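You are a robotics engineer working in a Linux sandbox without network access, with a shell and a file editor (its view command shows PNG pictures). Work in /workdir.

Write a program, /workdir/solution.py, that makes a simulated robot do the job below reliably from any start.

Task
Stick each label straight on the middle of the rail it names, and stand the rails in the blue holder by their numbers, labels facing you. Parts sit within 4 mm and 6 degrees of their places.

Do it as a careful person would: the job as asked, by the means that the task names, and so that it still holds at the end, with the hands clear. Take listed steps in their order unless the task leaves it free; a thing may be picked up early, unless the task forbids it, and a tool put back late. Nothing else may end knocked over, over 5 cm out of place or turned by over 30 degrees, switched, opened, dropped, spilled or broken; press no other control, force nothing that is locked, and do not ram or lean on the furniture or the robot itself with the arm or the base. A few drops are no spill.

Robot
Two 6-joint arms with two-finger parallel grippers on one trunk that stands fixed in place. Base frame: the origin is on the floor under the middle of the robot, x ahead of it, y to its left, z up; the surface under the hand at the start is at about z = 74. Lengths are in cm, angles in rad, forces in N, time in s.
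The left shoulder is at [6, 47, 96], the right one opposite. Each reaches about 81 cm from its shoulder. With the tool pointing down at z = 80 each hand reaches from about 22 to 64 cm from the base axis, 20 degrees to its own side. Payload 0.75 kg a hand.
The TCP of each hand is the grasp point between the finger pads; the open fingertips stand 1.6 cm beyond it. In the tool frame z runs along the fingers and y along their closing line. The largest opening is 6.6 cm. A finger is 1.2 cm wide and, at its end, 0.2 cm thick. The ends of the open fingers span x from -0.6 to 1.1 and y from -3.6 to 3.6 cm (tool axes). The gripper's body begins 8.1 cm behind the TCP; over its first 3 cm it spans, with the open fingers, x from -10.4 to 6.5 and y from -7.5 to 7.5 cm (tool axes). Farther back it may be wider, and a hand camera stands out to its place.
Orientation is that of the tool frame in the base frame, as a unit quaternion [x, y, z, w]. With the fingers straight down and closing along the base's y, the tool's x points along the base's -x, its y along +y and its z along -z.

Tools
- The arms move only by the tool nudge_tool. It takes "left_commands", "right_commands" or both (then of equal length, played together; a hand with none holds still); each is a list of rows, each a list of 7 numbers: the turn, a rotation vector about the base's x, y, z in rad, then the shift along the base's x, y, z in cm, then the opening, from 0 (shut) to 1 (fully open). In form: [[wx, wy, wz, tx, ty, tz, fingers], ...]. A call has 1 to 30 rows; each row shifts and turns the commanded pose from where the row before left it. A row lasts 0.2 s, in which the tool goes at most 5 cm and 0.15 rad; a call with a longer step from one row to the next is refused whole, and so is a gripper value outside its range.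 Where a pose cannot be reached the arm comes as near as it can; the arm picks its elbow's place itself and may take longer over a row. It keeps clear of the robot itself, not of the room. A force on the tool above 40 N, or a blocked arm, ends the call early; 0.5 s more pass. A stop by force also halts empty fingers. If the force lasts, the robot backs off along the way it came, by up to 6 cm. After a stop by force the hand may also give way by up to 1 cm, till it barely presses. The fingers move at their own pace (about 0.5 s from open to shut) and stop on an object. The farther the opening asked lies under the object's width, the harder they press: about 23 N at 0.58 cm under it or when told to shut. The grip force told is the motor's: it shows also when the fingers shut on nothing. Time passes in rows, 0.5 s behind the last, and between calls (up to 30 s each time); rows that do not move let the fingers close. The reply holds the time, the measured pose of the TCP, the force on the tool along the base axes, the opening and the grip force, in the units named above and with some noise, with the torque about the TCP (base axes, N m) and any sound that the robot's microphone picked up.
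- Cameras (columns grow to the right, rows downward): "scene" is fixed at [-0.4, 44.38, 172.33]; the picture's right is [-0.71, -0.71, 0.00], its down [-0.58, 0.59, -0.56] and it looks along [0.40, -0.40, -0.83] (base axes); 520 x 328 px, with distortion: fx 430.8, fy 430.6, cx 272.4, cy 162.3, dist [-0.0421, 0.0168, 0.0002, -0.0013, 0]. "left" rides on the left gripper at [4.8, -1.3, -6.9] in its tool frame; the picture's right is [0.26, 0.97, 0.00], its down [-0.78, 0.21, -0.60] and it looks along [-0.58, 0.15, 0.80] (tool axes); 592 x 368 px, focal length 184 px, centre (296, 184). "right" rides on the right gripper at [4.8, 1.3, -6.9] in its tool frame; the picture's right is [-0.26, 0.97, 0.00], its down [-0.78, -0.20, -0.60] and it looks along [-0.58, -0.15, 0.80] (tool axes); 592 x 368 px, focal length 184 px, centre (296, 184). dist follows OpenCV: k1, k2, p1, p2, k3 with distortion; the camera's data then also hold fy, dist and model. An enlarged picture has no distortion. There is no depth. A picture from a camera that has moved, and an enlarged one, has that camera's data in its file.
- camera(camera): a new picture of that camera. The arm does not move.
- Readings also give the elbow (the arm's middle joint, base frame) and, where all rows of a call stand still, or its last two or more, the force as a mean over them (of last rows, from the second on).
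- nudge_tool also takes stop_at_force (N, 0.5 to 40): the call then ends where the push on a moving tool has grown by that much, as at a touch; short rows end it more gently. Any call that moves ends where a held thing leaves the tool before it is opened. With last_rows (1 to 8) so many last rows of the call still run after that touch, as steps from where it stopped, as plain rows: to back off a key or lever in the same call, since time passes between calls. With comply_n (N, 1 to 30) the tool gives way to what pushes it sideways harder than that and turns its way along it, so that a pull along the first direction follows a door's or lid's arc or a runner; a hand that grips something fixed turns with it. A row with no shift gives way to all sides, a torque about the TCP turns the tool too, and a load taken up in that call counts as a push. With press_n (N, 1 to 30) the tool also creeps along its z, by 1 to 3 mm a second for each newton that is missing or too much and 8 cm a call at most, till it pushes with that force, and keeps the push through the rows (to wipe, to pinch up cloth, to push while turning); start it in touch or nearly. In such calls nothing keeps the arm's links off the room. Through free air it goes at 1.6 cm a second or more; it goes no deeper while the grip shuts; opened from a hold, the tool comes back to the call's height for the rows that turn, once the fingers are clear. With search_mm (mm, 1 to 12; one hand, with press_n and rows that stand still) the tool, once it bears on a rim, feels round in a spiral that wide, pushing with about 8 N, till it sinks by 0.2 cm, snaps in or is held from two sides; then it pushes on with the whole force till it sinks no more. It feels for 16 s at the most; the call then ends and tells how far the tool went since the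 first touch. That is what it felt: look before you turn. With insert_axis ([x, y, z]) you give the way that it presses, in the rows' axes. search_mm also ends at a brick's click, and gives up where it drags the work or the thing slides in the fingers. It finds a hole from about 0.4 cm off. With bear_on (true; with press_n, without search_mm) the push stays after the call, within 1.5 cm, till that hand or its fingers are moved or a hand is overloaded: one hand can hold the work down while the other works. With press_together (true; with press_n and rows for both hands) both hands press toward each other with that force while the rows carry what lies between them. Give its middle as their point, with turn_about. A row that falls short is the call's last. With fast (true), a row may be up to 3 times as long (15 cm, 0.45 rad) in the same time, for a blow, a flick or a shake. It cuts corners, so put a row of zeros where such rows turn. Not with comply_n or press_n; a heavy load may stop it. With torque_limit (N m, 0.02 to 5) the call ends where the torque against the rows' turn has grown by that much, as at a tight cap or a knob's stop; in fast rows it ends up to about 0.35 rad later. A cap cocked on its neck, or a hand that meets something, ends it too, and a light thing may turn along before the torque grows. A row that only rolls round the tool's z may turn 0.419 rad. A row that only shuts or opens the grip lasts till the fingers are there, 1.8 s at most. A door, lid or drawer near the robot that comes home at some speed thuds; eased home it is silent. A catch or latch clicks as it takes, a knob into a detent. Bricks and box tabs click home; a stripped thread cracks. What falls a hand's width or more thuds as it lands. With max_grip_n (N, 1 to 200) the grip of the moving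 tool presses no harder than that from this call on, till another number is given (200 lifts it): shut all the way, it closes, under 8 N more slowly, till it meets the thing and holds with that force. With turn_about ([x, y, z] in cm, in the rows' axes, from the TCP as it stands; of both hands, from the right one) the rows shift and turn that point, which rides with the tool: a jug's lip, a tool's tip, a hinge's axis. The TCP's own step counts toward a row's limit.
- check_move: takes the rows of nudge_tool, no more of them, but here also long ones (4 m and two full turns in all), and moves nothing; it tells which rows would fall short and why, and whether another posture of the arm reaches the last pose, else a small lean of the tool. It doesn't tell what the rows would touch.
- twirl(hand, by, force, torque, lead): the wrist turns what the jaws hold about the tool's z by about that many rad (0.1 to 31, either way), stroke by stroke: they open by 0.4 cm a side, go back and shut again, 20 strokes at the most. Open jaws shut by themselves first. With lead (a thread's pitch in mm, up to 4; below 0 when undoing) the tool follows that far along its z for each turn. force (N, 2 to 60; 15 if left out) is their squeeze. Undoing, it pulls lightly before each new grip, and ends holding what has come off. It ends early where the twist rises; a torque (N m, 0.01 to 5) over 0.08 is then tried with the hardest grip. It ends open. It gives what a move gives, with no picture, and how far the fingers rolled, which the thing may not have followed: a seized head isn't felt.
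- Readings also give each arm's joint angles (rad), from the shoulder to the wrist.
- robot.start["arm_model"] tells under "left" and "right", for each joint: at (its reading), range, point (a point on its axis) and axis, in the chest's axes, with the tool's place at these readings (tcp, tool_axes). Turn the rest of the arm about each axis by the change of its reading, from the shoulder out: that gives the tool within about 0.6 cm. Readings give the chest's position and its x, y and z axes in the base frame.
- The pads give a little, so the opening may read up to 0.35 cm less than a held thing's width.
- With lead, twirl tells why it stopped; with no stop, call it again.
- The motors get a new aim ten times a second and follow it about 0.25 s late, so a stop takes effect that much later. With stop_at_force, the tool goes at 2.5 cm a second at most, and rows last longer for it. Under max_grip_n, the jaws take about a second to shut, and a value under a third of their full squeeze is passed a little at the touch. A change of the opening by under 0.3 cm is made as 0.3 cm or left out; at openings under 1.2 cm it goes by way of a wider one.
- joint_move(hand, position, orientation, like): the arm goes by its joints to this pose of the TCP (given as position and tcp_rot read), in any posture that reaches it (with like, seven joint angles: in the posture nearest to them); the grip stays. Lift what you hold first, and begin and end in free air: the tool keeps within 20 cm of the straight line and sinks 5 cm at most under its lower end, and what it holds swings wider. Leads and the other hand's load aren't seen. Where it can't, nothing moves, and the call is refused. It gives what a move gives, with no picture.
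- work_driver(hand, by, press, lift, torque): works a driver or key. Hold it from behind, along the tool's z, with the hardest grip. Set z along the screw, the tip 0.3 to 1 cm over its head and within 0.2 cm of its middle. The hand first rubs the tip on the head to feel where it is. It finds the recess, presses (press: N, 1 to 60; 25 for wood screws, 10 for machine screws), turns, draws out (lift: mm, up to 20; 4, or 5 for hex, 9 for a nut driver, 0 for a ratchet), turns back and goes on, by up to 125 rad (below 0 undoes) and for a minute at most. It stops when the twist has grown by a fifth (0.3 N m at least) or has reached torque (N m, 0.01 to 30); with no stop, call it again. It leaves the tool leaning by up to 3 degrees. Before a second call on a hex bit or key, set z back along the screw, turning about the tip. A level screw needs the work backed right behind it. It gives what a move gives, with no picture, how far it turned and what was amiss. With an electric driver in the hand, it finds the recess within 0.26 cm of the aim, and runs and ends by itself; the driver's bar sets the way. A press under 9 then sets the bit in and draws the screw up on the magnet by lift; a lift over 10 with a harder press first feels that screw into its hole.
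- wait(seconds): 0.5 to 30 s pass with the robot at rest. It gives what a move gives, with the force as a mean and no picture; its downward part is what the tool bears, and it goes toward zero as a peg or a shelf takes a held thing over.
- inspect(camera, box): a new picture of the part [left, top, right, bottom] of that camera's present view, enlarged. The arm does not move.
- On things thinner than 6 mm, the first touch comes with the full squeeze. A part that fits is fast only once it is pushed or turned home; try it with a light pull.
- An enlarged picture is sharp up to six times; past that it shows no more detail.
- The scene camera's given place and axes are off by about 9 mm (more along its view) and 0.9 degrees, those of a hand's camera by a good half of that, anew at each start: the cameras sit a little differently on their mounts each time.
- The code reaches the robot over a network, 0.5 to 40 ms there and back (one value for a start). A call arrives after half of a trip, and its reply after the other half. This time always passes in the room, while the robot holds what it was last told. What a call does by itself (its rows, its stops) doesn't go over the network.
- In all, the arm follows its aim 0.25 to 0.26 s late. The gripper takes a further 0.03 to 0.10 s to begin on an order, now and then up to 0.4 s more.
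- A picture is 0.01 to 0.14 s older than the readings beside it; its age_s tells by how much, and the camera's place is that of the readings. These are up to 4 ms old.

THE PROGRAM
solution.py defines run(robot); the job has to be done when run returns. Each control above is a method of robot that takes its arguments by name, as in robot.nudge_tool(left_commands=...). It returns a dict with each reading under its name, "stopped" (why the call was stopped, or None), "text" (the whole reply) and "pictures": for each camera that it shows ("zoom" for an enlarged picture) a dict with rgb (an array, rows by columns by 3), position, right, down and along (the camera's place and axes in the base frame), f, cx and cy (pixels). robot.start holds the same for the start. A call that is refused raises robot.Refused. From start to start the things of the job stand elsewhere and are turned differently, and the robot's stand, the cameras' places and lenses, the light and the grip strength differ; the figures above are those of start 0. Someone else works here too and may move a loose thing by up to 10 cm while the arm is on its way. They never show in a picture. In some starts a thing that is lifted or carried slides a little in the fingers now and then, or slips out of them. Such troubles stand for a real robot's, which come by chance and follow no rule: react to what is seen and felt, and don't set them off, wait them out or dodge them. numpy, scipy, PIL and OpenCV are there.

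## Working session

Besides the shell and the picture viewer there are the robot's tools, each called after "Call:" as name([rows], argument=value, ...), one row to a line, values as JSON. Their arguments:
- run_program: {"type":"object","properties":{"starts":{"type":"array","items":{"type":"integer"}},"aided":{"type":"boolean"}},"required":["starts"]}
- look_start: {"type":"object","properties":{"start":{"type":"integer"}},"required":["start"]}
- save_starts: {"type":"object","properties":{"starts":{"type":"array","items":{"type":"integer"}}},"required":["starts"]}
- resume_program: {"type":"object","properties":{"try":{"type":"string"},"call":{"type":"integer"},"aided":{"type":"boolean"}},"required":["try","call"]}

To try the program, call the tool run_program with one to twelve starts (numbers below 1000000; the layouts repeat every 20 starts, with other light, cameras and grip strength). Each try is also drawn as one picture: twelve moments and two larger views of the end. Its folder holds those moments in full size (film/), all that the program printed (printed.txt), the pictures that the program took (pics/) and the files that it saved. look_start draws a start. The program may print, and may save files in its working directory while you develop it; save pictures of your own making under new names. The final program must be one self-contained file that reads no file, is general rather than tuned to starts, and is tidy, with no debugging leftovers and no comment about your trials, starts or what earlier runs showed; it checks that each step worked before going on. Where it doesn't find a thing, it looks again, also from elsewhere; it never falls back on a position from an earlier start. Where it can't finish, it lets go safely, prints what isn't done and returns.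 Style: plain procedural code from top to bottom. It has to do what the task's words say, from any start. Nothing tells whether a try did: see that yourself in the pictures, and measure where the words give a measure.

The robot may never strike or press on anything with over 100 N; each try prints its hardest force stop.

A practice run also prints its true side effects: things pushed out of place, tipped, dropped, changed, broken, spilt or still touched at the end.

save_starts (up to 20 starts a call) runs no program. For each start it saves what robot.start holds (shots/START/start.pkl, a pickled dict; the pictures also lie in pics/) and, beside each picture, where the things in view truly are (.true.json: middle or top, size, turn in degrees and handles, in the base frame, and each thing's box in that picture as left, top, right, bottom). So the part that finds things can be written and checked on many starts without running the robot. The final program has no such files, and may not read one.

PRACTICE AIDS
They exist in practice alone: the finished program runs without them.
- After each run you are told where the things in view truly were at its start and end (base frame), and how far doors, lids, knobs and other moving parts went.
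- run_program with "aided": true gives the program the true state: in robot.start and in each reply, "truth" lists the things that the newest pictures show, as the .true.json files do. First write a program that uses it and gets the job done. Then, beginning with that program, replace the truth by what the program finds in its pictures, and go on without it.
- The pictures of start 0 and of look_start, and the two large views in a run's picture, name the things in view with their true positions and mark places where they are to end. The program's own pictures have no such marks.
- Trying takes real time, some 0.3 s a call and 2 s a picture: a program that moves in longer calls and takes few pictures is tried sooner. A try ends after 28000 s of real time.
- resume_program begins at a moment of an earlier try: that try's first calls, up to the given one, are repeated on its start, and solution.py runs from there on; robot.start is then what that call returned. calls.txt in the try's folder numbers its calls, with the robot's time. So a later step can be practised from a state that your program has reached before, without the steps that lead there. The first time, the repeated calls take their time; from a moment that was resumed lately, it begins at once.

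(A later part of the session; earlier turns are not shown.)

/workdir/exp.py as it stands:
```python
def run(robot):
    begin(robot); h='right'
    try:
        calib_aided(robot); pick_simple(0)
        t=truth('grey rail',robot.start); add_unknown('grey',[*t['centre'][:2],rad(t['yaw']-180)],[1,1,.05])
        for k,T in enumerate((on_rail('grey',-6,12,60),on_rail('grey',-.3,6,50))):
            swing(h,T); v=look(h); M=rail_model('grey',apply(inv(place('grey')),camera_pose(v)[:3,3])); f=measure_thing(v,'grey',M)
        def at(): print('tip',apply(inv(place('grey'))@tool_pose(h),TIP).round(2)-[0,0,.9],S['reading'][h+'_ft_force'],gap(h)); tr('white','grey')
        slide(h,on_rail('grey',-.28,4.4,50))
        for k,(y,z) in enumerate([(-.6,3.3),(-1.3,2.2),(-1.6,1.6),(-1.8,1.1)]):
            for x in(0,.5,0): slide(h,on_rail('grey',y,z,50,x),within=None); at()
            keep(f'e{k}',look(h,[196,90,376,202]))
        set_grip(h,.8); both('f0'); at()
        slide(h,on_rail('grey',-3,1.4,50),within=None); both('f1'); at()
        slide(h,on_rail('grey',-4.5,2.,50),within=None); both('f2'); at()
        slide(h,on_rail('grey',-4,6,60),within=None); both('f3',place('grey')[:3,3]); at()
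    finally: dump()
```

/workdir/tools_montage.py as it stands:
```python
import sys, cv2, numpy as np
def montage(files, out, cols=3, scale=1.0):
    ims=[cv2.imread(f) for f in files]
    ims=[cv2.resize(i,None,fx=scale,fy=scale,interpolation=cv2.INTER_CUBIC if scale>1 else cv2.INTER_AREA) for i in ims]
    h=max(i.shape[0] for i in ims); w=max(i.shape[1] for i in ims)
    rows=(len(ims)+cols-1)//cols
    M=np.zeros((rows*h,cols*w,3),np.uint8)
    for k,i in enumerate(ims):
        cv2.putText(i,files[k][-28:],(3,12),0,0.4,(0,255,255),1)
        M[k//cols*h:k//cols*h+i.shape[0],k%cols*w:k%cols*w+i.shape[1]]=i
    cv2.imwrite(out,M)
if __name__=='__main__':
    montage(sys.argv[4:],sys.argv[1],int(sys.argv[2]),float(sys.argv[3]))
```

View /workdir/v/m1.png

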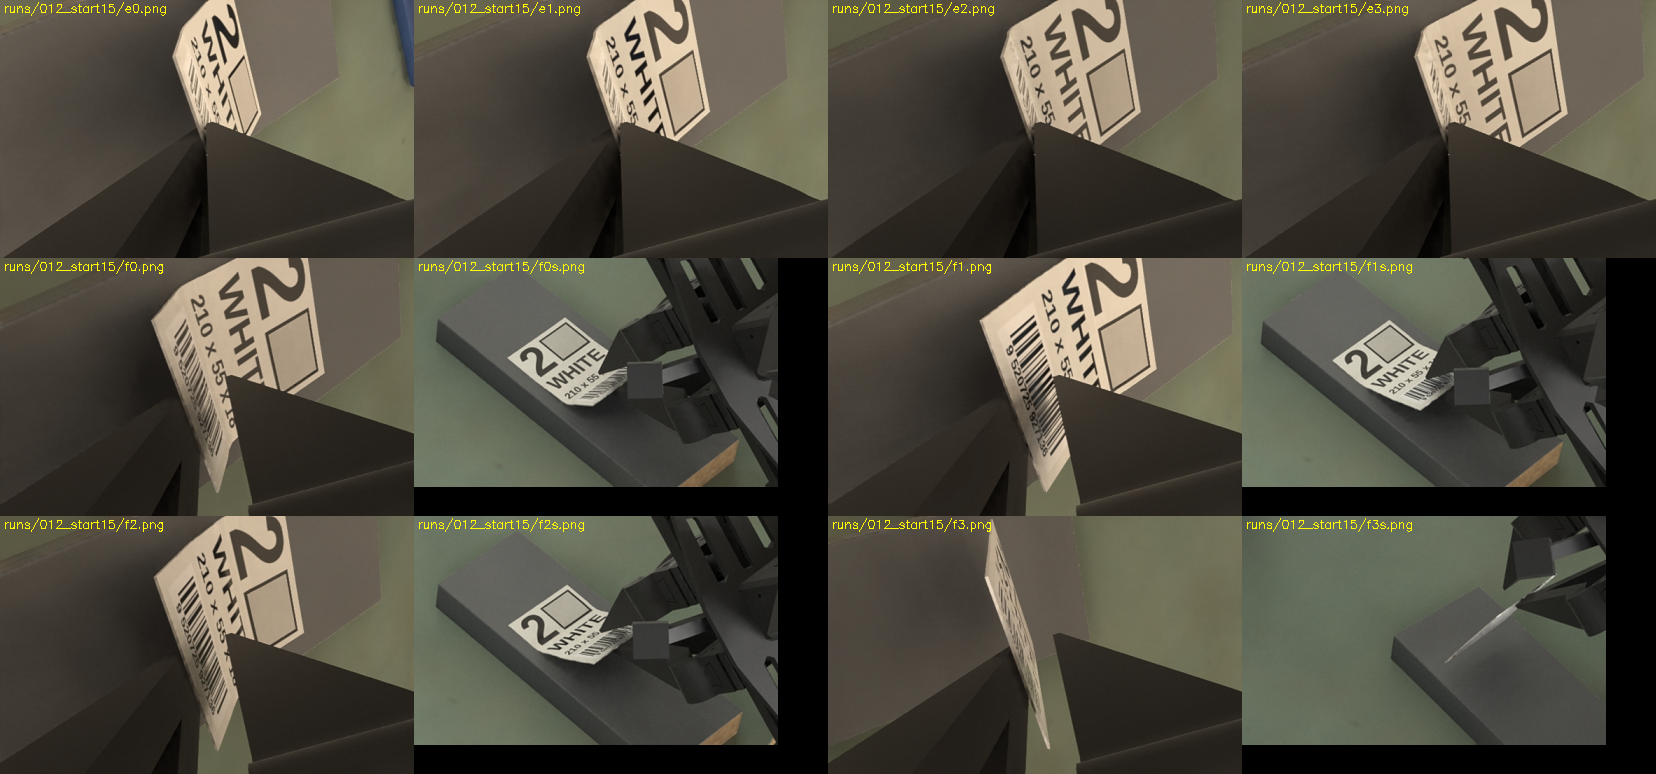

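```bash
cd /workdir; ls; cat mk.sh last.sh; cat src/a_base.py
```

```text
__pycache__
an1.py
an2.py
an3.py
an4.py
an5.py
an6.py
an7.py
an8.py
an9.py
cal17.pkl
exp.py
fing.pkl
fitfk.py
last.sh
lib0.py
mk.sh
obs.pkl
pics
runs
shots
solution.py
src
start0
tools_montage.py
v
vis0.py
cd /workdir; cat src/[a-z]_*.py src/dev.py exp.py > solution.py; python3 -m py_compile solution.py
d=$(ls -d runs/* | tail -1); c=$1; s=$2; shift 2; python3 tools_montage.py v/m1.png $c $s $(for n in "$@"; do echo $d/$n.png; done); echo $d; tail -1 $d/calls.txt
"""Label the four rails and stand them in the blue holder.

Lengths are in cm and poses are 4 x 4 matrices in the base frame.  The arms' readings are off by
some degrees, so one Kalman filter learns each arm's joint offsets and camera mount together with
the places of the things, from the edges that the hand cameras see.
"""
import cv2
import numpy as np

S = {}          # the robot, its last readings and all that has been learnt so far
HANDS = ("left", "right")


class Trouble(Exception):
    """A step did not work."""


# ---------------------------------------------------------------- geometry

inv = np.linalg.inv
norm = np.linalg.norm
rad = np.radians


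def unit(v):
    return np.array(v, float) / norm(v)


def wrap(angle):
    return (angle + np.pi) % (2 * np.pi) - np.pi


def turn(vector):
    return cv2.Rodrigues(np.array(vector, float))[0]


def turn_vector(R):
    v = np.array([R[2, 1] - R[1, 2], R[0, 2] - R[2, 0], R[1, 0] - R[0, 1]]) / 2
    sine, cosine = norm(v), (np.trace(R) - 1) / 2
    if cosine < -0.99:
        return cv2.Rodrigues(R)[0].ravel()
    return v * (np.arctan2(sine, cosine) / sine if sine > 1e-9 else 1)


def frame(R=np.eye(3), p=(0, 0, 0)):
    T = np.eye(4)
    T[:3, :3], T[:3, 3] = R, p
    return T


def shift(x=0, y=0, z=0):
    return frame(p=(x, y, z))


def about_x(a):
    c, s = np.cos(a), np.sin(a)
    return np.array([[1, 0, 0, 0], [0, c, -s, 0], [0, s, c, 0], [0, 0, 0, 1.0]])


def about_y(a):
    c, s = np.cos(a), np.sin(a)
    return np.array([[c, 0, s, 0], [0, 1, 0, 0], [-s, 0, c, 0], [0, 0, 0, 1.0]])


def about_z(a):
    c, s = np.cos(a), np.sin(a)
    return np.array([[c, -s, 0, 0], [s, c, 0, 0], [0, 0, 1, 0], [0, 0, 0, 1.0]])


def apply(T, points):
    return np.asarray(points, float) @ T[:3, :3].T + T[:3, 3]


def small_move(d):
    return frame(turn(d[3:]), d[:3])


def difference(A, B):
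    """The shift and turn, in the axes of A, that lead from A to B."""
    D = inv(A) @ B
    return np.r_[D[:3, 3], turn_vector(D[:3, :3])]


def between(A, B, share):
    return A @ small_move(difference(A, B) * share)


def pointing(heading, pitch, roll=0):
    """Fingers along a heading, pitched below the level; at roll 0 the camera is underneath."""
    return about_z(heading) @ about_y(np.pi / 2 + pitch) @ about_z(roll)


def yaw_of(v):
    return np.arctan2(v[1], v[0])


# ---------------------------------------------------------------- the arms

SHOULDER = {"left": np.array([6.0, 47.0, 96.0]), "right": np.array([6.0, -47.0, 96.0])}
UPPER_ARM, ELBOW_BEND, FOREARM, HAND = 30.585, 0.19595, 30.0, 19.97
JOINT_RANGE = np.array([[-3.05, -1.81, 0.04, -3.05, -1.83, -3.05], [3.05, 1.22, 3.1, 3.05, 2.19, 3.05]])
FRICTION_LAG = np.array([0.0025, 0.011, 0.0075, 0.004, 0.006, 0.003])
FULL_GAP = 6.6
TIP = np.array([0.36, 0.0, 1.5])       # middle of the shut fingertips in the tool frame


def forward(hand, q):
    a, b = q[1] + ELBOW_BEND, q[1] + q[2]
    wrist = shift(UPPER_ARM * np.sin(a) + FOREARM * np.sin(b), 0, UPPER_ARM * np.cos(a) + FOREARM * np.cos(b))
    return (shift(*SHOULDER[hand]) @ about_z(q[0]) @ wrist @ about_y(b) @ about_z(q[3])
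            @ about_y(q[4]) @ about_z(q[5]) @ shift(z=HAND))


def inverse(hand, T):
    """Joint angles with the elbow up and the wrist bent down; None where the arm is too short."""
    wrist = T[:3, 3] - HAND * T[:3, 2] - SHOULDER[hand]
    d = norm(wrist)
    if not 2 < d < UPPER_ARM + FOREARM - 0.01:
        return None
    waist, lean = yaw_of(wrist), np.arccos(wrist[2] / d)
    a = lean - np.arccos((UPPER_ARM ** 2 + d * d - FOREARM ** 2) / (2 * UPPER_ARM * d))
    b = lean + np.arccos((FOREARM ** 2 + d * d - UPPER_ARM ** 2) / (2 * FOREARM * d))
    M = (about_z(waist) @ about_y(b)).T[:3, :3] @ T[:3, :3]
    return np.array([waist, a - ELBOW_BEND, b - a + ELBOW_BEND, np.arctan2(M[1, 2], M[0, 2]),
                     np.arccos(np.clip(M[2, 2], -1, 1)), np.arctan2(M[2, 1], -M[2, 0])])


def joints(hand):
    q = np.array(S["reading"][hand + "_joint angles"])[[0, 1, 3, 4, 5, 6]]
    return q * [-1, 1, 1, -1, 1, -1] if hand == "left" else q


def gap(hand):
    return S["reading"][hand + "_finger_gap"]


def joint_errors(hand, q, x=None):
    """True minus read joint angles: fixed offsets, and a sag that grows with the reach."""
    e = value(hand, x)
    a, b = np.sin(q[1] + ELBOW_BEND), np.sin(q[1] + q[2])
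    return e[:6] + [0, e[6] * (a + b - 1.2), e[7] * (b - 0.9), 0, 0, 0]


def tool_pose(hand):
    q = joints(hand)
    return forward(hand, q + joint_errors(hand, q))


def joints_for(hand, T):
    """What the joints have to read for the tool to be truly at T; None if out of reach."""
    q = inverse(hand, T)
    if q is None:
        return None
    q = q - joint_errors(hand, q)
    return q if (q > JOINT_RANGE[0]).all() and (q < JOINT_RANGE[1]).all() else None


# ---------------------------------------------------------------- the filter

def add_unknown(name, mean, spread):
    """Enter an unknown in the filter, or forget what was known of it."""
    if name not in S["index"]:
        n = len(S["x"])
        S["index"][name] = slice(n, n + len(mean))
        S["x"], S["P"] = np.pad(S["x"], (0, len(mean))), np.pad(S["P"], (0, len(mean)))
    i = S["index"][name]
    S["x"][i] = mean
    S["P"][i, :] = S["P"][:, i] = 0
    S["P"][i, i] = np.diag(np.square(spread))


def value(name, x=None):
    return (S["x"] if x is None else x)[S["index"][name]]


def sensitivity(pose_of, names):
    """A pose as the filter expects it, and how it changes with the named unknowns."""
    T, H = pose_of(S["x"]), np.zeros((6, len(S["x"])))
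    for name in names:
        for k in range(S["index"][name].start, S["index"][name].stop):
            x = S["x"].copy()
            x[k] += 1e-4
            H[:, k] = difference(T, pose_of(x)) / 1e-4
    return T, H


def learn(H, residual, noise, gate=60):
    """One Kalman update; a measurement that is too far from the expected is left out."""
    weight = inv(H @ S["P"] @ H.T + noise)
    if residual @ weight @ residual > gate:
        return False
    gain = S["P"] @ H.T @ weight
    S["x"] = S["x"] + gain @ residual
    P = S["P"] - gain @ H @ S["P"]
    S["P"] = (P + P.T) / 2
    return True


# ---------------------------------------------------------------- moving

def play(hand, rows, **options):
    for k in range(0, len(rows), 30):
        part = [[float(v) for v in row] for row in rows[k:k + 30]]
        S["reading"] = S["robot"].nudge_tool(**{hand + "_commands": part}, **options)
        if S["reading"]["stopped"]:
            return False
    return True


def rows_along(hand, path, step=4.5):
    """Rows that follow a path of joint angles."""
    rows = []
    for q0, q1 in zip(path, path[1:]):
        for n in range(1, 200):
            poses = [forward(hand, q0 + (q1 - q0) * k / n) for k in range(n + 1)]
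            part = np.array([np.r_[turn_vector(B[:3, :3] @ A[:3, :3].T), B[:3, 3] - A[:3, 3], S["grip"][hand]]
                             for A, B in zip(poses, poses[1:])])
            if (norm(part[:, :3], axis=1).max() < 0.14 and norm(part[:, 3:6], axis=1).max() < step
                    and np.abs(q1 - q0).max() / n < 0.2):
                break
        rows += list(part)
    return rows


def follow(hand, path, step=4.5, **options):
    """Lead the joints along a path; each one's command runs ahead by what friction holds back."""
    start, lag, before = joints(hand), S["lag"][hand], S["lead"][hand]
    commands, last = [start + before], start
    for q in path:
        moves = np.abs(q - last) > 0.0016
        lead = 0.85 * lag * np.sign(q - last) * moves
        last = np.where(moves, q, last)
        commands.append(last + lead)
    done = play(hand, rows_along(hand, commands, step), **options)
    S["lead"][hand] = np.clip(commands[-1] - joints(hand), -lag, lag) if done else np.zeros(6)
    return done


def settle(hand, q, within=0.1, tries=8):
    """Each move ends a little off by chance: try again till the tool is near enough."""
    for k in range(tries):
        d = difference(forward(hand, joints(hand)), forward(hand, q))
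        if norm(d[:3]) < within * (1 + k / tries) and norm(d[3:]) < 0.01 + within / 15:
            break
        follow(hand, [q])
    S.setdefault("tries", []).append(k)


def line(hand, poses, step=3.0):
    """Joint path on which the tool goes straight from pose to pose; None if it can't."""
    path = []
    for A, B in zip(poses, poses[1:]):
        d = difference(A, B)
        n = int(max(norm(d[:3]) / step, norm(d[3:]) / 0.12)) + 1
        path += [joints_for(hand, between(A, B, k / n)) for k in range(1, n + 1)]
    if any(q is None for q in path) or (len(path) > 1 and np.abs(np.diff(path, axis=0)).max() > 1):
        return None
    return path


def slide(hand, *poses, step=3.0, within=0.1, **options):
    """Go in straight lines through the poses, and settle on the last unless within is None."""
    path = line(hand, [tool_pose(hand), *poses], step)
    if path is None:
        raise Trouble(f"the {hand} arm can't reach")
    done = follow(hand, path, **options)
    if done and within:
        settle(hand, path[-1], within)
    return done


def set_grip(hand, opening, **options):
    S["grip"][hand] = opening / FULL_GAP
    play(hand, [[0] * 6 + [S["grip"][hand]]], **options)
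```

```bash
cd /workdir; cat src/b_see.py; cat src/dev.py; cat exp.py
```

```text
# ---------------------------------------------------------------- edges in pictures

FINGER_EDGES = [((0.83, 0.16, 1.6), (1.67, 1.9, -2.5), 20), ((0.85, 0.01, 1.5), (-0.124, 0, 1.47), 8),
                ((-0.124, 0, 1.47), (-1.718, 0.434, -2.995), 20)]
FINGER_HULLS = [[(0.85, 0, 1.55), (0.83, 0.16, 1.6), (-0.15, 0, 1.5), (1.67, 1.9, -2.5), (1.65, 0.4, -2.5),
                 (-3.05, 0.8, -6.7), (-3.05, 3, -6.7), (2.05, 2.8, -4.5)],
                [(1.65, 0.4, -2.5), (1.75, 2.4, -2.7), (2.65, 0.5, -3.6), (2.65, 2.4, -3.6), (2.95, 0.6, -4.4),
                 (2.95, 2.5, -4.4), (2.75, 0.7, -6), (2.75, 2.7, -6), (-1.25, 0.7, -6.7), (-1.25, 3, -6.7)]]


def camera_frame(picture):
    U, _, V = np.linalg.svd(np.stack([picture["right"], picture["down"], picture["along"]], 1))
    return frame(U @ V, picture["position"])


def look(hand, box=None):
    """A picture of the hand's camera, or an enlarged part of its view."""
    if box is None:
        picture = S["robot"].camera(camera=hand)["pictures"][hand]
    else:
        picture = S["robot"].inspect(camera=hand, box=[int(v) for v in box])["pictures"]["zoom"]
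    q = joints(hand)
    view = dict(picture, hand=hand, q=q, gap=gap(hand),
                read=camera_frame(picture) @ inv(S["mount"][hand]) @ inv(forward(hand, q)),
                light=cv2.GaussianBlur(picture["rgb"].astype(np.float32), (0, 0), 0.7) + 12)
    view["hidden"] = finger_mask(view)
    return view


def mount(hand, x=None):
    e = value(hand + " camera", x)
    return S["mount"][hand] @ small_move(e)


def camera_pose(view, x=None):
    hand, q = view["hand"], view["q"]
    return view["read"] @ forward(hand, q + joint_errors(hand, q, x)) @ mount(hand, x)


def pixels(view, points):
    """Where points given in the camera's axes appear."""
    depth = np.maximum(points[..., 2:], 0.5)
    return view["f"] * points[..., :2] / depth + [view["cx"] - 0.5, view["cy"] - 0.5]


def sample(image, uv, outside=None):
    uv = uv.astype(np.float32)
    border = cv2.BORDER_REPLICATE if outside is None else cv2.BORDER_CONSTANT
    return cv2.remap(image, uv[..., 0], uv[..., 1], cv2.INTER_LINEAR, borderMode=border, borderValue=outside or 0)


def on_finger(points, side, opening):
    return (np.array(points, float) + [0, opening / 2, 0]) * [1, side, 1]


def cover(view, mask, points, grow=0):
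    """Paint the outline of points given in the camera's axes into a mask."""
    hull = cv2.convexHull(np.clip(pixels(view, points), -20000, 20000).astype(np.int32))
    cv2.fillConvexPoly(mask, hull, 1)
    if grow:
        cv2.polylines(mask, [hull], True, 1, int(2 * grow * view["f"] / 184) + 1)


def finger_mask(view):
    mask = np.zeros(view["rgb"].shape[:2], np.uint8)
    for side in (1, -1):
        for hull in FINGER_HULLS:
            cover(view, mask, apply(inv(mount(view["hand"])), on_finger(hull, side, view["gap"])), 2.5)
    return mask


def edge(a, b, inside, sign, count):
    """Points on an edge; each row: place, direction, way to the inside, +1 / -1 / 0 for a
    brighter / darker / unknown inside."""
    a, b = np.array(a, float), np.array(b, float)
    along = unit(b - a)
    inward = unit(inside - a - ((inside - a) @ along) * along)
    return np.array([np.r_[a + (b - a) * (k + 0.5) / count, along, inward, sign] for k in range(count)])


def outline(corners, sign, spacing=0.25, sides=(0, 1, 2, 3)):
    C = np.array(corners, float)
    return np.vstack([edge(C[k], C[(k + 1) % 4], C.mean(0), sign, max(2, int(norm(C[k] - C[(k + 1) % 4]) / spacing)))
                      for k in sides])


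def rectangle(x0, x1, y0, y1, z=0):
    return [(x0, y0, z), (x1, y0, z), (x1, y1, z), (x0, y1, z)]


def moved(model, T):
    return np.c_[apply(T, model[:, :3]), model[:, 3:6] @ T[:3, :3].T, model[:, 6:9] @ T[:3, :3].T, model[:, 9]]


def find_edges(view, model, T, radius, hidden):
    """The strongest edge across each model point: its place, normal, weight, and if it's in sight."""
    points = apply(T, model[:, :3])
    uv = pixels(view, points)
    along = pixels(view, apply(T, model[:, :3] + 0.01 * model[:, 3:6])) - uv
    along /= norm(along, axis=1)[:, None] + 1e-9
    normal = np.c_[-along[:, 1], along[:, 0]]
    inward = pixels(view, apply(T, model[:, :3] + 0.01 * model[:, 6:9])) - uv
    normal *= np.where((inward * normal).sum(1) < 0, -1, 1)[:, None]
    s = np.arange(-radius - 1, radius + 1.01, 0.5)
    across = uv[:, None] + s[None, :, None] * normal[:, None]
    profile = sum(sample(view["light"], across + k * along[:, None]) for k in (-1.5, 0, 1.5)) / 3
    slope, s = (profile[:, 4:] - profile[:, :-4]) / profile.mean(1, keepdims=True), s[2:-2]
    strength = np.where(model[:, 9:] * slope.mean(2) < 0, 0, np.sqrt((slope ** 2).mean(2)))
    low, mid, high = strength[:, :-2], strength[:, 1:-1], strength[:, 2:]
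    peaks = np.sqrt(mid) * (mid >= np.maximum(low, high)) * (1 - 0.4 * (s[1:-1] / radius) ** 2)
    best = (np.arange(len(model)), peaks.argmax(1))
    low, mid, high = low[best], mid[best], high[best]
    offset = s[1:-1][best[1]] + 0.25 * np.clip((low - high) / np.minimum(low - 2 * mid + high, -1e-6), -1, 1)
    found = uv + offset[:, None] * normal
    size = np.array(view["rgb"].shape[1::-1])
    seen = (uv > 2).all(1) & (uv < size - 3).all(1) & (points[:, 2] > 1)
    if hidden is not None:
        seen &= sample(hidden, np.stack([uv, found], 1)).max(1) == 0
    return found, normal, seen * (peaks[best] > 0) * np.clip((mid - 0.025) / 0.08, 0, 1), seen


def fit_edges(view, model, expected, spread, radii, hidden, start=None):
    """The pose, in the camera's axes, that lays the model on the picture's edges.  spread is the
    covariance of the expected pose."""
    T, stiffness = (expected if start is None else start), inv(spread)
    for radius in radii:
        found, normal, weight, seen = find_edges(view, model, T, radius, hidden)
        for share in (0.6, 0.4, 0.3, 0.25):
            points = apply(T, model[:, :3])
            error = ((pixels(view, points) - found) * normal).sum(1)
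            depth = np.maximum(points[:, 2:], 0.5)
            slope = (np.c_[normal, -(normal * points[:, :2]).sum(1) / depth[:, 0]] * view["f"] / depth) @ T[:3, :3]
            J = np.c_[slope, np.cross(model[:, :3], slope)]
            scale = max(0.7, radius * share)
            w = weight / (1 + (error / scale) ** 2) ** 2 / (4 * scale ** 2)
            information = J.T @ (J * w[:, None])
            T = T @ small_move(-np.linalg.solve(information + stiffness,
                                                J.T @ (w * error) + stiffness @ difference(expected, T)))
    good = (weight > 0.2) & (np.abs(error) < 1.2)
    return dict(pose=T, information=information, good=good, seen=seen, count=good.sum(),
                share=good.sum() / max(seen.sum(), 1))


def search_edges(view, model, expected, spread, hidden):
    """Like fit_edges, but from several first guesses where the expected pose is vague."""
    points = model[::7, :3]
    uv = pixels(view, apply(expected, points))
    inside = (uv > 0).all(1) & (uv < view["rgb"].shape[1::-1]).all(1)
    root, chance = np.linalg.cholesky(spread), np.random.default_rng(0)
    guesses = [expected @ small_move(root @ chance.normal(size=6)) for _ in range(24)]
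    blur = np.mean([norm(pixels(view, apply(T, points)) - uv, axis=1)[inside].mean() for T in guesses]
                   ) if inside.any() else 0
    radii = [r for r in (12, 8, 5) if r < 2.5 * blur + 3] + [3, 2, 2]
    best = fit_edges(view, model, expected, 4 * spread, radii, hidden)
    for T in guesses[:int(np.clip(2 * blur - 6, 0, 24))]:
        if best["share"] > 0.85 and best["count"] > 40:
            break
        best = max(best, fit_edges(view, model, expected, 4 * spread, radii, hidden, T), key=lambda f: f["count"])
    return best


def measure(view, model, pose_of, names, hidden, slack=(0.05, 0.003), least=(30, 0.55)):
    """Find a model near where the filter expects it in the picture, and learn from that."""
    expected, H = sensitivity(pose_of, names)
    floor = np.diag(np.repeat(slack, 3) ** 2)
    found = search_edges(view, model, expected, H @ S["P"] @ H.T + 4 * floor, hidden)
    noise = inv(found["information"] + np.diag([0.01] * 3 + [1] * 3)) + floor
    found["ok"] = (found["count"] >= least[0] and found["share"] >= least[1]
                   and learn(H, difference(expected, found["pose"]), noise))
    return found


def fingers_model(opening):
    return np.vstack([edge(*on_finger([a, b, (0.15, 0.6, -0.6)], side, opening), -1, count)[1:-1]
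                      for side in (1, -1) for a, b, count in FINGER_EDGES])


def measure_fingers(view):
    hand = view["hand"]
    return measure(view, fingers_model(view["gap"]), lambda x: inv(mount(hand, x)), [hand + " camera"],
                   None, (0.015, 0.002), (50, 0.6))["ok"]


# ---------------------------------------------------------------- the things

RAIL_LENGTH = {"walnut": 24.0, "white": 21.0, "oak": 18.0, "grey": 15.0}
RAIL_WIDTH, RAIL_THICKNESS = 5.5, 1.8
LABEL_PITCH, DISPENSER_HEIGHT, PLATE_EDGE = 6.0, 7.55, -0.6
POCKET_PITCH, HOLDER_HEIGHT = 7.17, 4.8
LABEL_MODEL = np.vstack([outline(rectangle(-2, 2, -3, 3), 1), outline(rectangle(-0.07, 1.75, 1.07, 2.78), -1)])


def place(name, x=None):
    """Frame of a thing on the table: x to its right, y along it or away from its front."""
    px, py, yaw = value(name, x)
    height = DISPENSER_HEIGHT if name == "dispenser" else 0 if name == "holder" else RAIL_THICKNESS / 2
    return shift(px, py, value("table", x)[0] + height) @ about_z(yaw)


def label_slot(k):
    return shift((k - 1.5) * LABEL_PITCH)


def dispenser_model(slots):
    return np.vstack([moved(LABEL_MODEL, label_slot(k)) for k in slots])


def measure_thing(view, name, model, hidden=None, **options):
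    hand = view["hand"]
    return measure(view, model, lambda x: inv(camera_pose(view, x)) @ place(name, x),
                   [hand, hand + " camera", name, "table"], view["hidden"] if hidden is None else hidden, **options)


def begin(robot):
    S.clear()
    S.update(robot=robot, reading=robot.start, x=np.zeros(0), P=np.zeros((0, 0)), index={},
             grip={}, lag={}, lead={}, mount={})
    add_unknown("table", [74.0], [0.15])
    for hand in HANDS:
        S["grip"][hand], S["lag"][hand], S["lead"][hand] = 1.0, FRICTION_LAG.copy(), np.zeros(6)
        S["mount"][hand] = inv(forward(hand, joints(hand))) @ camera_frame(robot.start["pictures"][hand])
        add_unknown(hand, np.zeros(8), [0.008, 0.012, 0.012, 0.03, 0.025, 0.05, 0.004, 0.006])
        add_unknown(hand + " camera", np.zeros(6), [0.3, 0.3, 0.7, 0.008, 0.008, 0.008])


def rail_model(name, eye):
    """The edges of a rail that can be seen from a point given in the rail's frame."""
    half, parts = np.array([RAIL_WIDTH, RAIL_LENGTH[name], RAIL_THICKNESS]) / 2, []
    for a, b, c in ((0, 1, 2), (1, 2, 0), (2, 0, 1)):
        for sb in (1, -1):
            for sc in (1, -1):
                if max(sb * eye[b] - half[b], sc * eye[c] - half[c]) > 0:
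                    ends = np.zeros((2, 3))
                    ends[:, a], ends[:, b], ends[:, c] = (0.1 - half[a], half[a] - 0.1), sb * half[b], sc * half[c]
                    parts.append(edge(*ends, np.zeros(3), 0, int(half[a] * (5 if a == 1 else 8))))
    return np.vstack(parts)


# ---- development helpers
import pickle
np.set_printoptions(precision=3,suppress=True,linewidth=170)
def proj(pic,P):
    d=np.atleast_2d(P)-pic['position']; z=d@pic['along']
    return np.stack([pic['f']*(d@pic['right'])/z+pic['cx'],pic['f']*(d@pic['down'])/z+pic['cy']],-1)
VIEWS={}
def keep(n,v,model=None,found=None):
    im=v['rgb'][...,::-1].copy()
    if model is not None:
        for j,u in enumerate(pixels(v,apply(found['pose'],model[:,:3]))):
            col=(0,255,0) if found['good'][j] else (0,0,255) if found['seen'][j] else (255,0,0)
            if np.abs(u).max()<3000: cv2.circle(im,tuple(int(x) for x in u*16),12,col,-1,cv2.LINE_AA,4)
    cv2.imwrite(n+'.png',im); VIEWS[n]={k:a for k,a in v.items() if k not in('light',)}; VIEWS[n]['x']=S['x'].copy()
    return v
def zoom_scene(n,P,half=28):
    if 'scenepic' not in S: S['scenepic']=S['robot'].camera(camera='scene')['pictures']['scene']
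    u,v=proj(S['scenepic'],P)[0]; r=S['robot'].inspect(camera='scene',box=[int(b) for b in [max(0,u-half*1.58),max(0,v-half),min(520,u+half*1.58),min(328,v+half)]])
    keep(n,r['pictures']['zoom']); return r
def truth(name,r=None):
    for t in (r or S['reading']).get('truth',[]):
        if t['name']==name: return t
def show(n,h='right'):
    r=S['reading']; print(n,r['time'],tool_pose(h)[:3,3],r[h+'_ft_force'],'gap',r[h+'_finger_gap'],r[h+'_grip_force'],joints(h),r['stopped'] or '',{k:v for k,v in r.items() if 'sound' in k or 'short' in k or 'heard' in k} or '')
def dump():
    pickle.dump({k:v for k,v in S.items() if k not in('robot','reading')},open('state.pkl','wb')); pickle.dump(VIEWS,open('views.pkl','wb'))
def restore(robot,path):
    S.clear(); S.update(pickle.load(open(f'/workdir/runs/{path}/state.pkl','rb'))); S['robot']=robot; S['reading']=robot.start
    if 'right_position' not in robot.start: S['reading']=robot.wait(seconds=.5)
def swing(h,T,within=.3):
    q=joints_for(h,T); follow(h,[q]); settle(h,q,within)
def calib_aided(robot,h='right'):
    c=np.array([truth(n+' rail label',robot.start)['centre'] for n in('white','grey','walnut','oak')]); yaw=rad(truth('oak rail label',robot.start)['yaw'])
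    m=c.mean(0); add_unknown('dispenser',[m[0],m[1],yaw],[.5,.5,.02]); M=dispenser_model(range(4))
    for k,(hd,pt,ro,d) in enumerate(((0,95,0,14),(35,70,0,14),(-35,75,90,14),(10,75,90,9))):
        R=pointing(yaw+np.pi/2+rad(hd),rad(pt),rad(ro)); T=shift(*m)@R@shift(-2,0,-d)
        swing(h,T,1)
        if k<2:
            set_grip(h,(6.6,3.5)[k]); print('fingers',measure_fingers(look(h,[148,92,444,276])),value(h+' camera'))
        v=look(h); f=measure_thing(v,'dispenser',M); keep(f'c{k}',v,M,f); print(f['ok'],f['count'],f['share'].round(2),np.degrees(value(h)),value('dispenser')-[m[0],m[1],yaw],value('table'))
def lower_tip(k,y,z,pitch,g=None,x=0,head=0):
    g=gap('right') if g is None else g
    return place('dispenser')@label_slot(k)@shift(x,y,z)@pointing(np.pi/2+rad(head),rad(pitch),np.pi/2)@shift(*-(TIP-[0,g/2,0]))
def both(n,P=None):
    keep(n,look('right',[196,90,376,202])); zoom_scene(n+'s',apply(tool_pose('right'),TIP) if P is None else P,20)
def pick_simple(k,h='right'):
    set_grip(h,2.6); swing(h,lower_tip(k,-4.5,4,65))
    v=look(h); M=dispenser_model(range(k,4)); f=measure_thing(v,'dispenser',M); print(f['ok'],f['count'])
    slide(h,lower_tip(k,-3.8,-.5,65)); slide(h,lower_tip(k,-2.75,-.5,65)); slide(h,lower_tip(k,-2.65,.3,65))
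    play(h,[[0]*6+[g/6.6] for g in(2.2,1.8,1.4,1.,.5,0)]); set_grip(h,0)
    slide(h,*[lower_tip(k,y,z,65) for y,z in[(-1.2,2),(-.5,3.5),(.3,5.),(0,9)]],within=None)
def tr(name,ref):
    r=S['robot'].wait(seconds=.5); t=truth(name+' rail label',r); b=truth(ref+' rail',r)
    if t and b:
        B=shift(*b['centre'])@about_z(rad(b['yaw'])); print('   label on rail',apply(inv(B),t['centre']).round(2),t['yaw']-b['yaw'],t['tilt'],t['foot_top_z'],'rail',b['centre'],b['yaw'])
def on_rail(name,y,z,pitch,x=0):
    return place(name)@shift(x,y,z+.9)@pointing(np.pi/2,rad(pitch),np.pi/2)@shift(*-TIP)
def run(robot):
    begin(robot); h='right'
    try:
        calib_aided(robot); pick_simple(0)
        t=truth('grey rail',robot.start); add_unknown('grey',[*t['centre'][:2],rad(t['yaw']-180)],[1,1,.05])
        for k,T in enumerate((on_rail('grey',-6,12,60),on_rail('grey',-.3,6,50))):
            swing(h,T); v=look(h); M=rail_model('grey',apply(inv(place('grey')),camera_pose(v)[:3,3])); f=measure_thing(v,'grey',M)
        def at(): print('tip',apply(inv(place('grey'))@tool_pose(h),TIP).round(2)-[0,0,.9],S['reading'][h+'_ft_force'],gap(h)); tr('white','grey')
        slide(h,on_rail('grey',-.28,4.4,50))
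        for k,(y,z) in enumerate([(-.6,3.3),(-1.3,2.2),(-1.6,1.6),(-1.8,1.1)]):
            for x in(0,.5,0): slide(h,on_rail('grey',y,z,50,x),within=None); at()
            keep(f'e{k}',look(h,[196,90,376,202]))
        set_grip(h,.8); both('f0'); at()
        slide(h,on_rail('grey',-3,1.4,50),within=None); both('f1'); at()
        slide(h,on_rail('grey',-4.5,2.,50),within=None); both('f2'); at()
        slide(h,on_rail('grey',-4,6,60),within=None); both('f3',place('grey')[:3,3]); at()
    finally: dump()
```

View /workdir/start0/pics/000_scene.png

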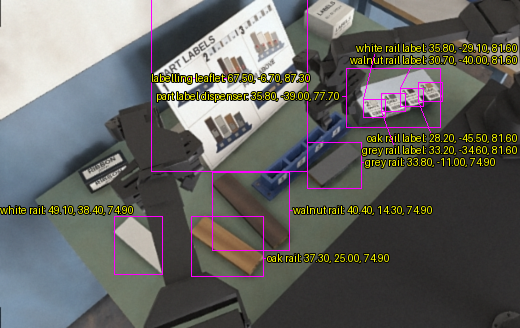

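```bash
cd /workdir; ls runs runs/012_start15; cat runs/012_start15/printed.txt; ./last.sh 3 0.8 f0 f1 f2 f0s f1s f2s
```

```text
runs:
002_start1
003_start1
004_start15
005_start15
006_start15
006_start17
006_start3
007_start15
008_start15
009_start15
010_start15
011_start15
012_start15

runs/012_start15:
c0.png
c1.png
c2.png
c3.png
calls.txt
e0.png
e1.png
e2.png
e3.png
f0.png
f0s.png
f1.png
f1s.png
f2.png
f2s.png
f3.png
f3s.png
film
film.png
pics
printed.txt
solution.py
state.pkl
views.pkl
fingers True [ 0.309  0.244  0.402 -0.004  0.001  0.007]
True 420 0.99 [ 0.217  0.174  0.055 -1.287  0.136 -3.788  0.01   0.001] [-0.125 -0.156 -0.013] [74.003]
fingers True [ 0.311  0.247  0.404 -0.004  0.001  0.007]
True 394 0.98 [ 0.205  0.334 -0.153 -1.37   0.757 -4.343  0.016  0.017] [-0.401 -0.279 -0.004] [74.014]
True 301 0.99 [ 0.186  0.298 -0.084 -1.372  0.758 -4.557  0.025  0.014] [-0.403 -0.284 -0.001] [73.999]
True 306 0.98 [ 0.176  0.315 -0.074 -1.378  0.691 -4.683  0.005 -0.016] [-0.36  -0.284  0.002] [73.988]
True 228
tip [-0.11 -0.67  3.27] [0.2, -2.1, 2.8] 0.01
   label on rail [ 0.18 -0.99  2.8 ] -180.0 38 [75.8, 79.6] rail [35.9, -14.4, 74.9] 74.0
tip [ 0.71 -0.7   2.89] [2.3, 6.9, -5.1] 0.01
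   label on rail [-0.52 -1.09  2.7 ] -180.0 34 [75.8, 79.4] rail [35.9, -14.4, 74.9] 74.0
tip [ 0.3  -0.63  3.21] [-1.9, -3.3, -2.8] 0.01
   label on rail [-0.11 -1.07  2.9 ] -180.0 39 [75.8, 79.7] rail [35.9, -14.4, 74.9] 74.0
tip [-0.07 -1.23  2.61] [-1.1, -4.2, 3.2] 0.01
   label on rail [ 0.29 -0.65  2.5 ] -180.0 30 [75.8, 79.0] rail [35.9, -14.4, 74.9] 74.0
tip [ 0.32 -1.43  2.18] [1.1, 1.7, 3.0] 0.01
   label on rail [-0.25 -0.59  2.3 ] -179.0 25 [75.8, 78.6] rail [35.9, -14.4, 74.9] 74.0
tip [ 0.04 -1.22  2.16] [-2.3, -5.1, 1.4] 0.01
   label on rail [ 0.12 -0.8   2.3 ] -180.0 25 [75.8, 78.6] rail [35.9, -14.4, 74.9] 74.0
tip [-0.07 -1.44  1.58] [0.1, 2.1, 2.2] 0.01
   label on rail [-0.03 -0.63  2.  ] -180.0 11 [75.8, 78.0] rail [35.9, -14.2, 74.9] 74.0
tip [ 0.39 -1.66  1.18] [3.3, 6.3, -5.6] 0.01
   label on rail [ 0.16 -0.58  1.8 ] -180.0 1 [75.8, 77.6] rail [35.6, -14.7, 74.9] 75.0
tip [ 0.09 -1.66  1.59] [-0.7, -1.9, -3.4] 0.01
   label on rail [ 0.1 -0.7  2. ] -180.0 14 [75.8, 78.0] rail [35.7, -14.4, 74.9] 74.0
tip [-0.2  -1.89  1.43] [-1.5, -5.1, 3.6] 0.01
   label on rail [ 0.06 -0.61  1.9 ] -181.0 6 [75.8, 77.8] rail [35.6, -14.1, 74.9] 75.0
tip [ 0.24 -2.05  1.01] [1.4, 7.0, -5.0] 0.01
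   label on rail [ 0.06 -0.61  1.7 ] -180.0 0 [75.8, 77.4] rail [35.3, -14.4, 74.9] 75.0
tip [-0.01 -1.89  1.24] [-2.4, -6.2, 2.2] 0.01
   label on rail [ 0.06 -0.61  1.8 ] -181.0 7 [75.8, 77.6] rail [35.5, -14.2, 74.9] 75.0
tip [-0.07 -1.85  1.15] [-1.4, -3.5, 2.6] 0.85
   label on rail [ 0.13 -0.48  1.7 ] -181.0 6 [75.8, 77.3] rail [35.5, -14.2, 74.9] 75.0
tip [ 0.17 -2.94  1.21] [3.0, 5.8, -6.2] 0.84
   label on rail [ 0.13 -0.48  1.7 ] -181.0 20 [75.8, 77.4] rail [34.5, -14.2, 74.9] 75.0
tip [ 0.1  -4.69  1.84] [2.8, 5.7, -5.0] 0.84
   label on rail [-0.02 -0.63  2.  ] -180.0 30 [75.8, 78.1] rail [32.6, -13.5, 74.9] 73.0
tip [ 0.25 -4.01  6.  ] [-0.4, -1.2, -4.8] 0.84
   label on rail [-0.28 -2.89  4.5 ] -180.0 73 [76.1, 82.7] rail [29.5, -12.7, 74.9] 69.0bash: ./last.sh: Permission denied
```

```bash
cd /workdir; bash last.sh 3 0.8 f0 f1 f2 f0s f1s f2s e0 e2 f3
```

```text
runs/012_start15
83 70.2 s wait
```

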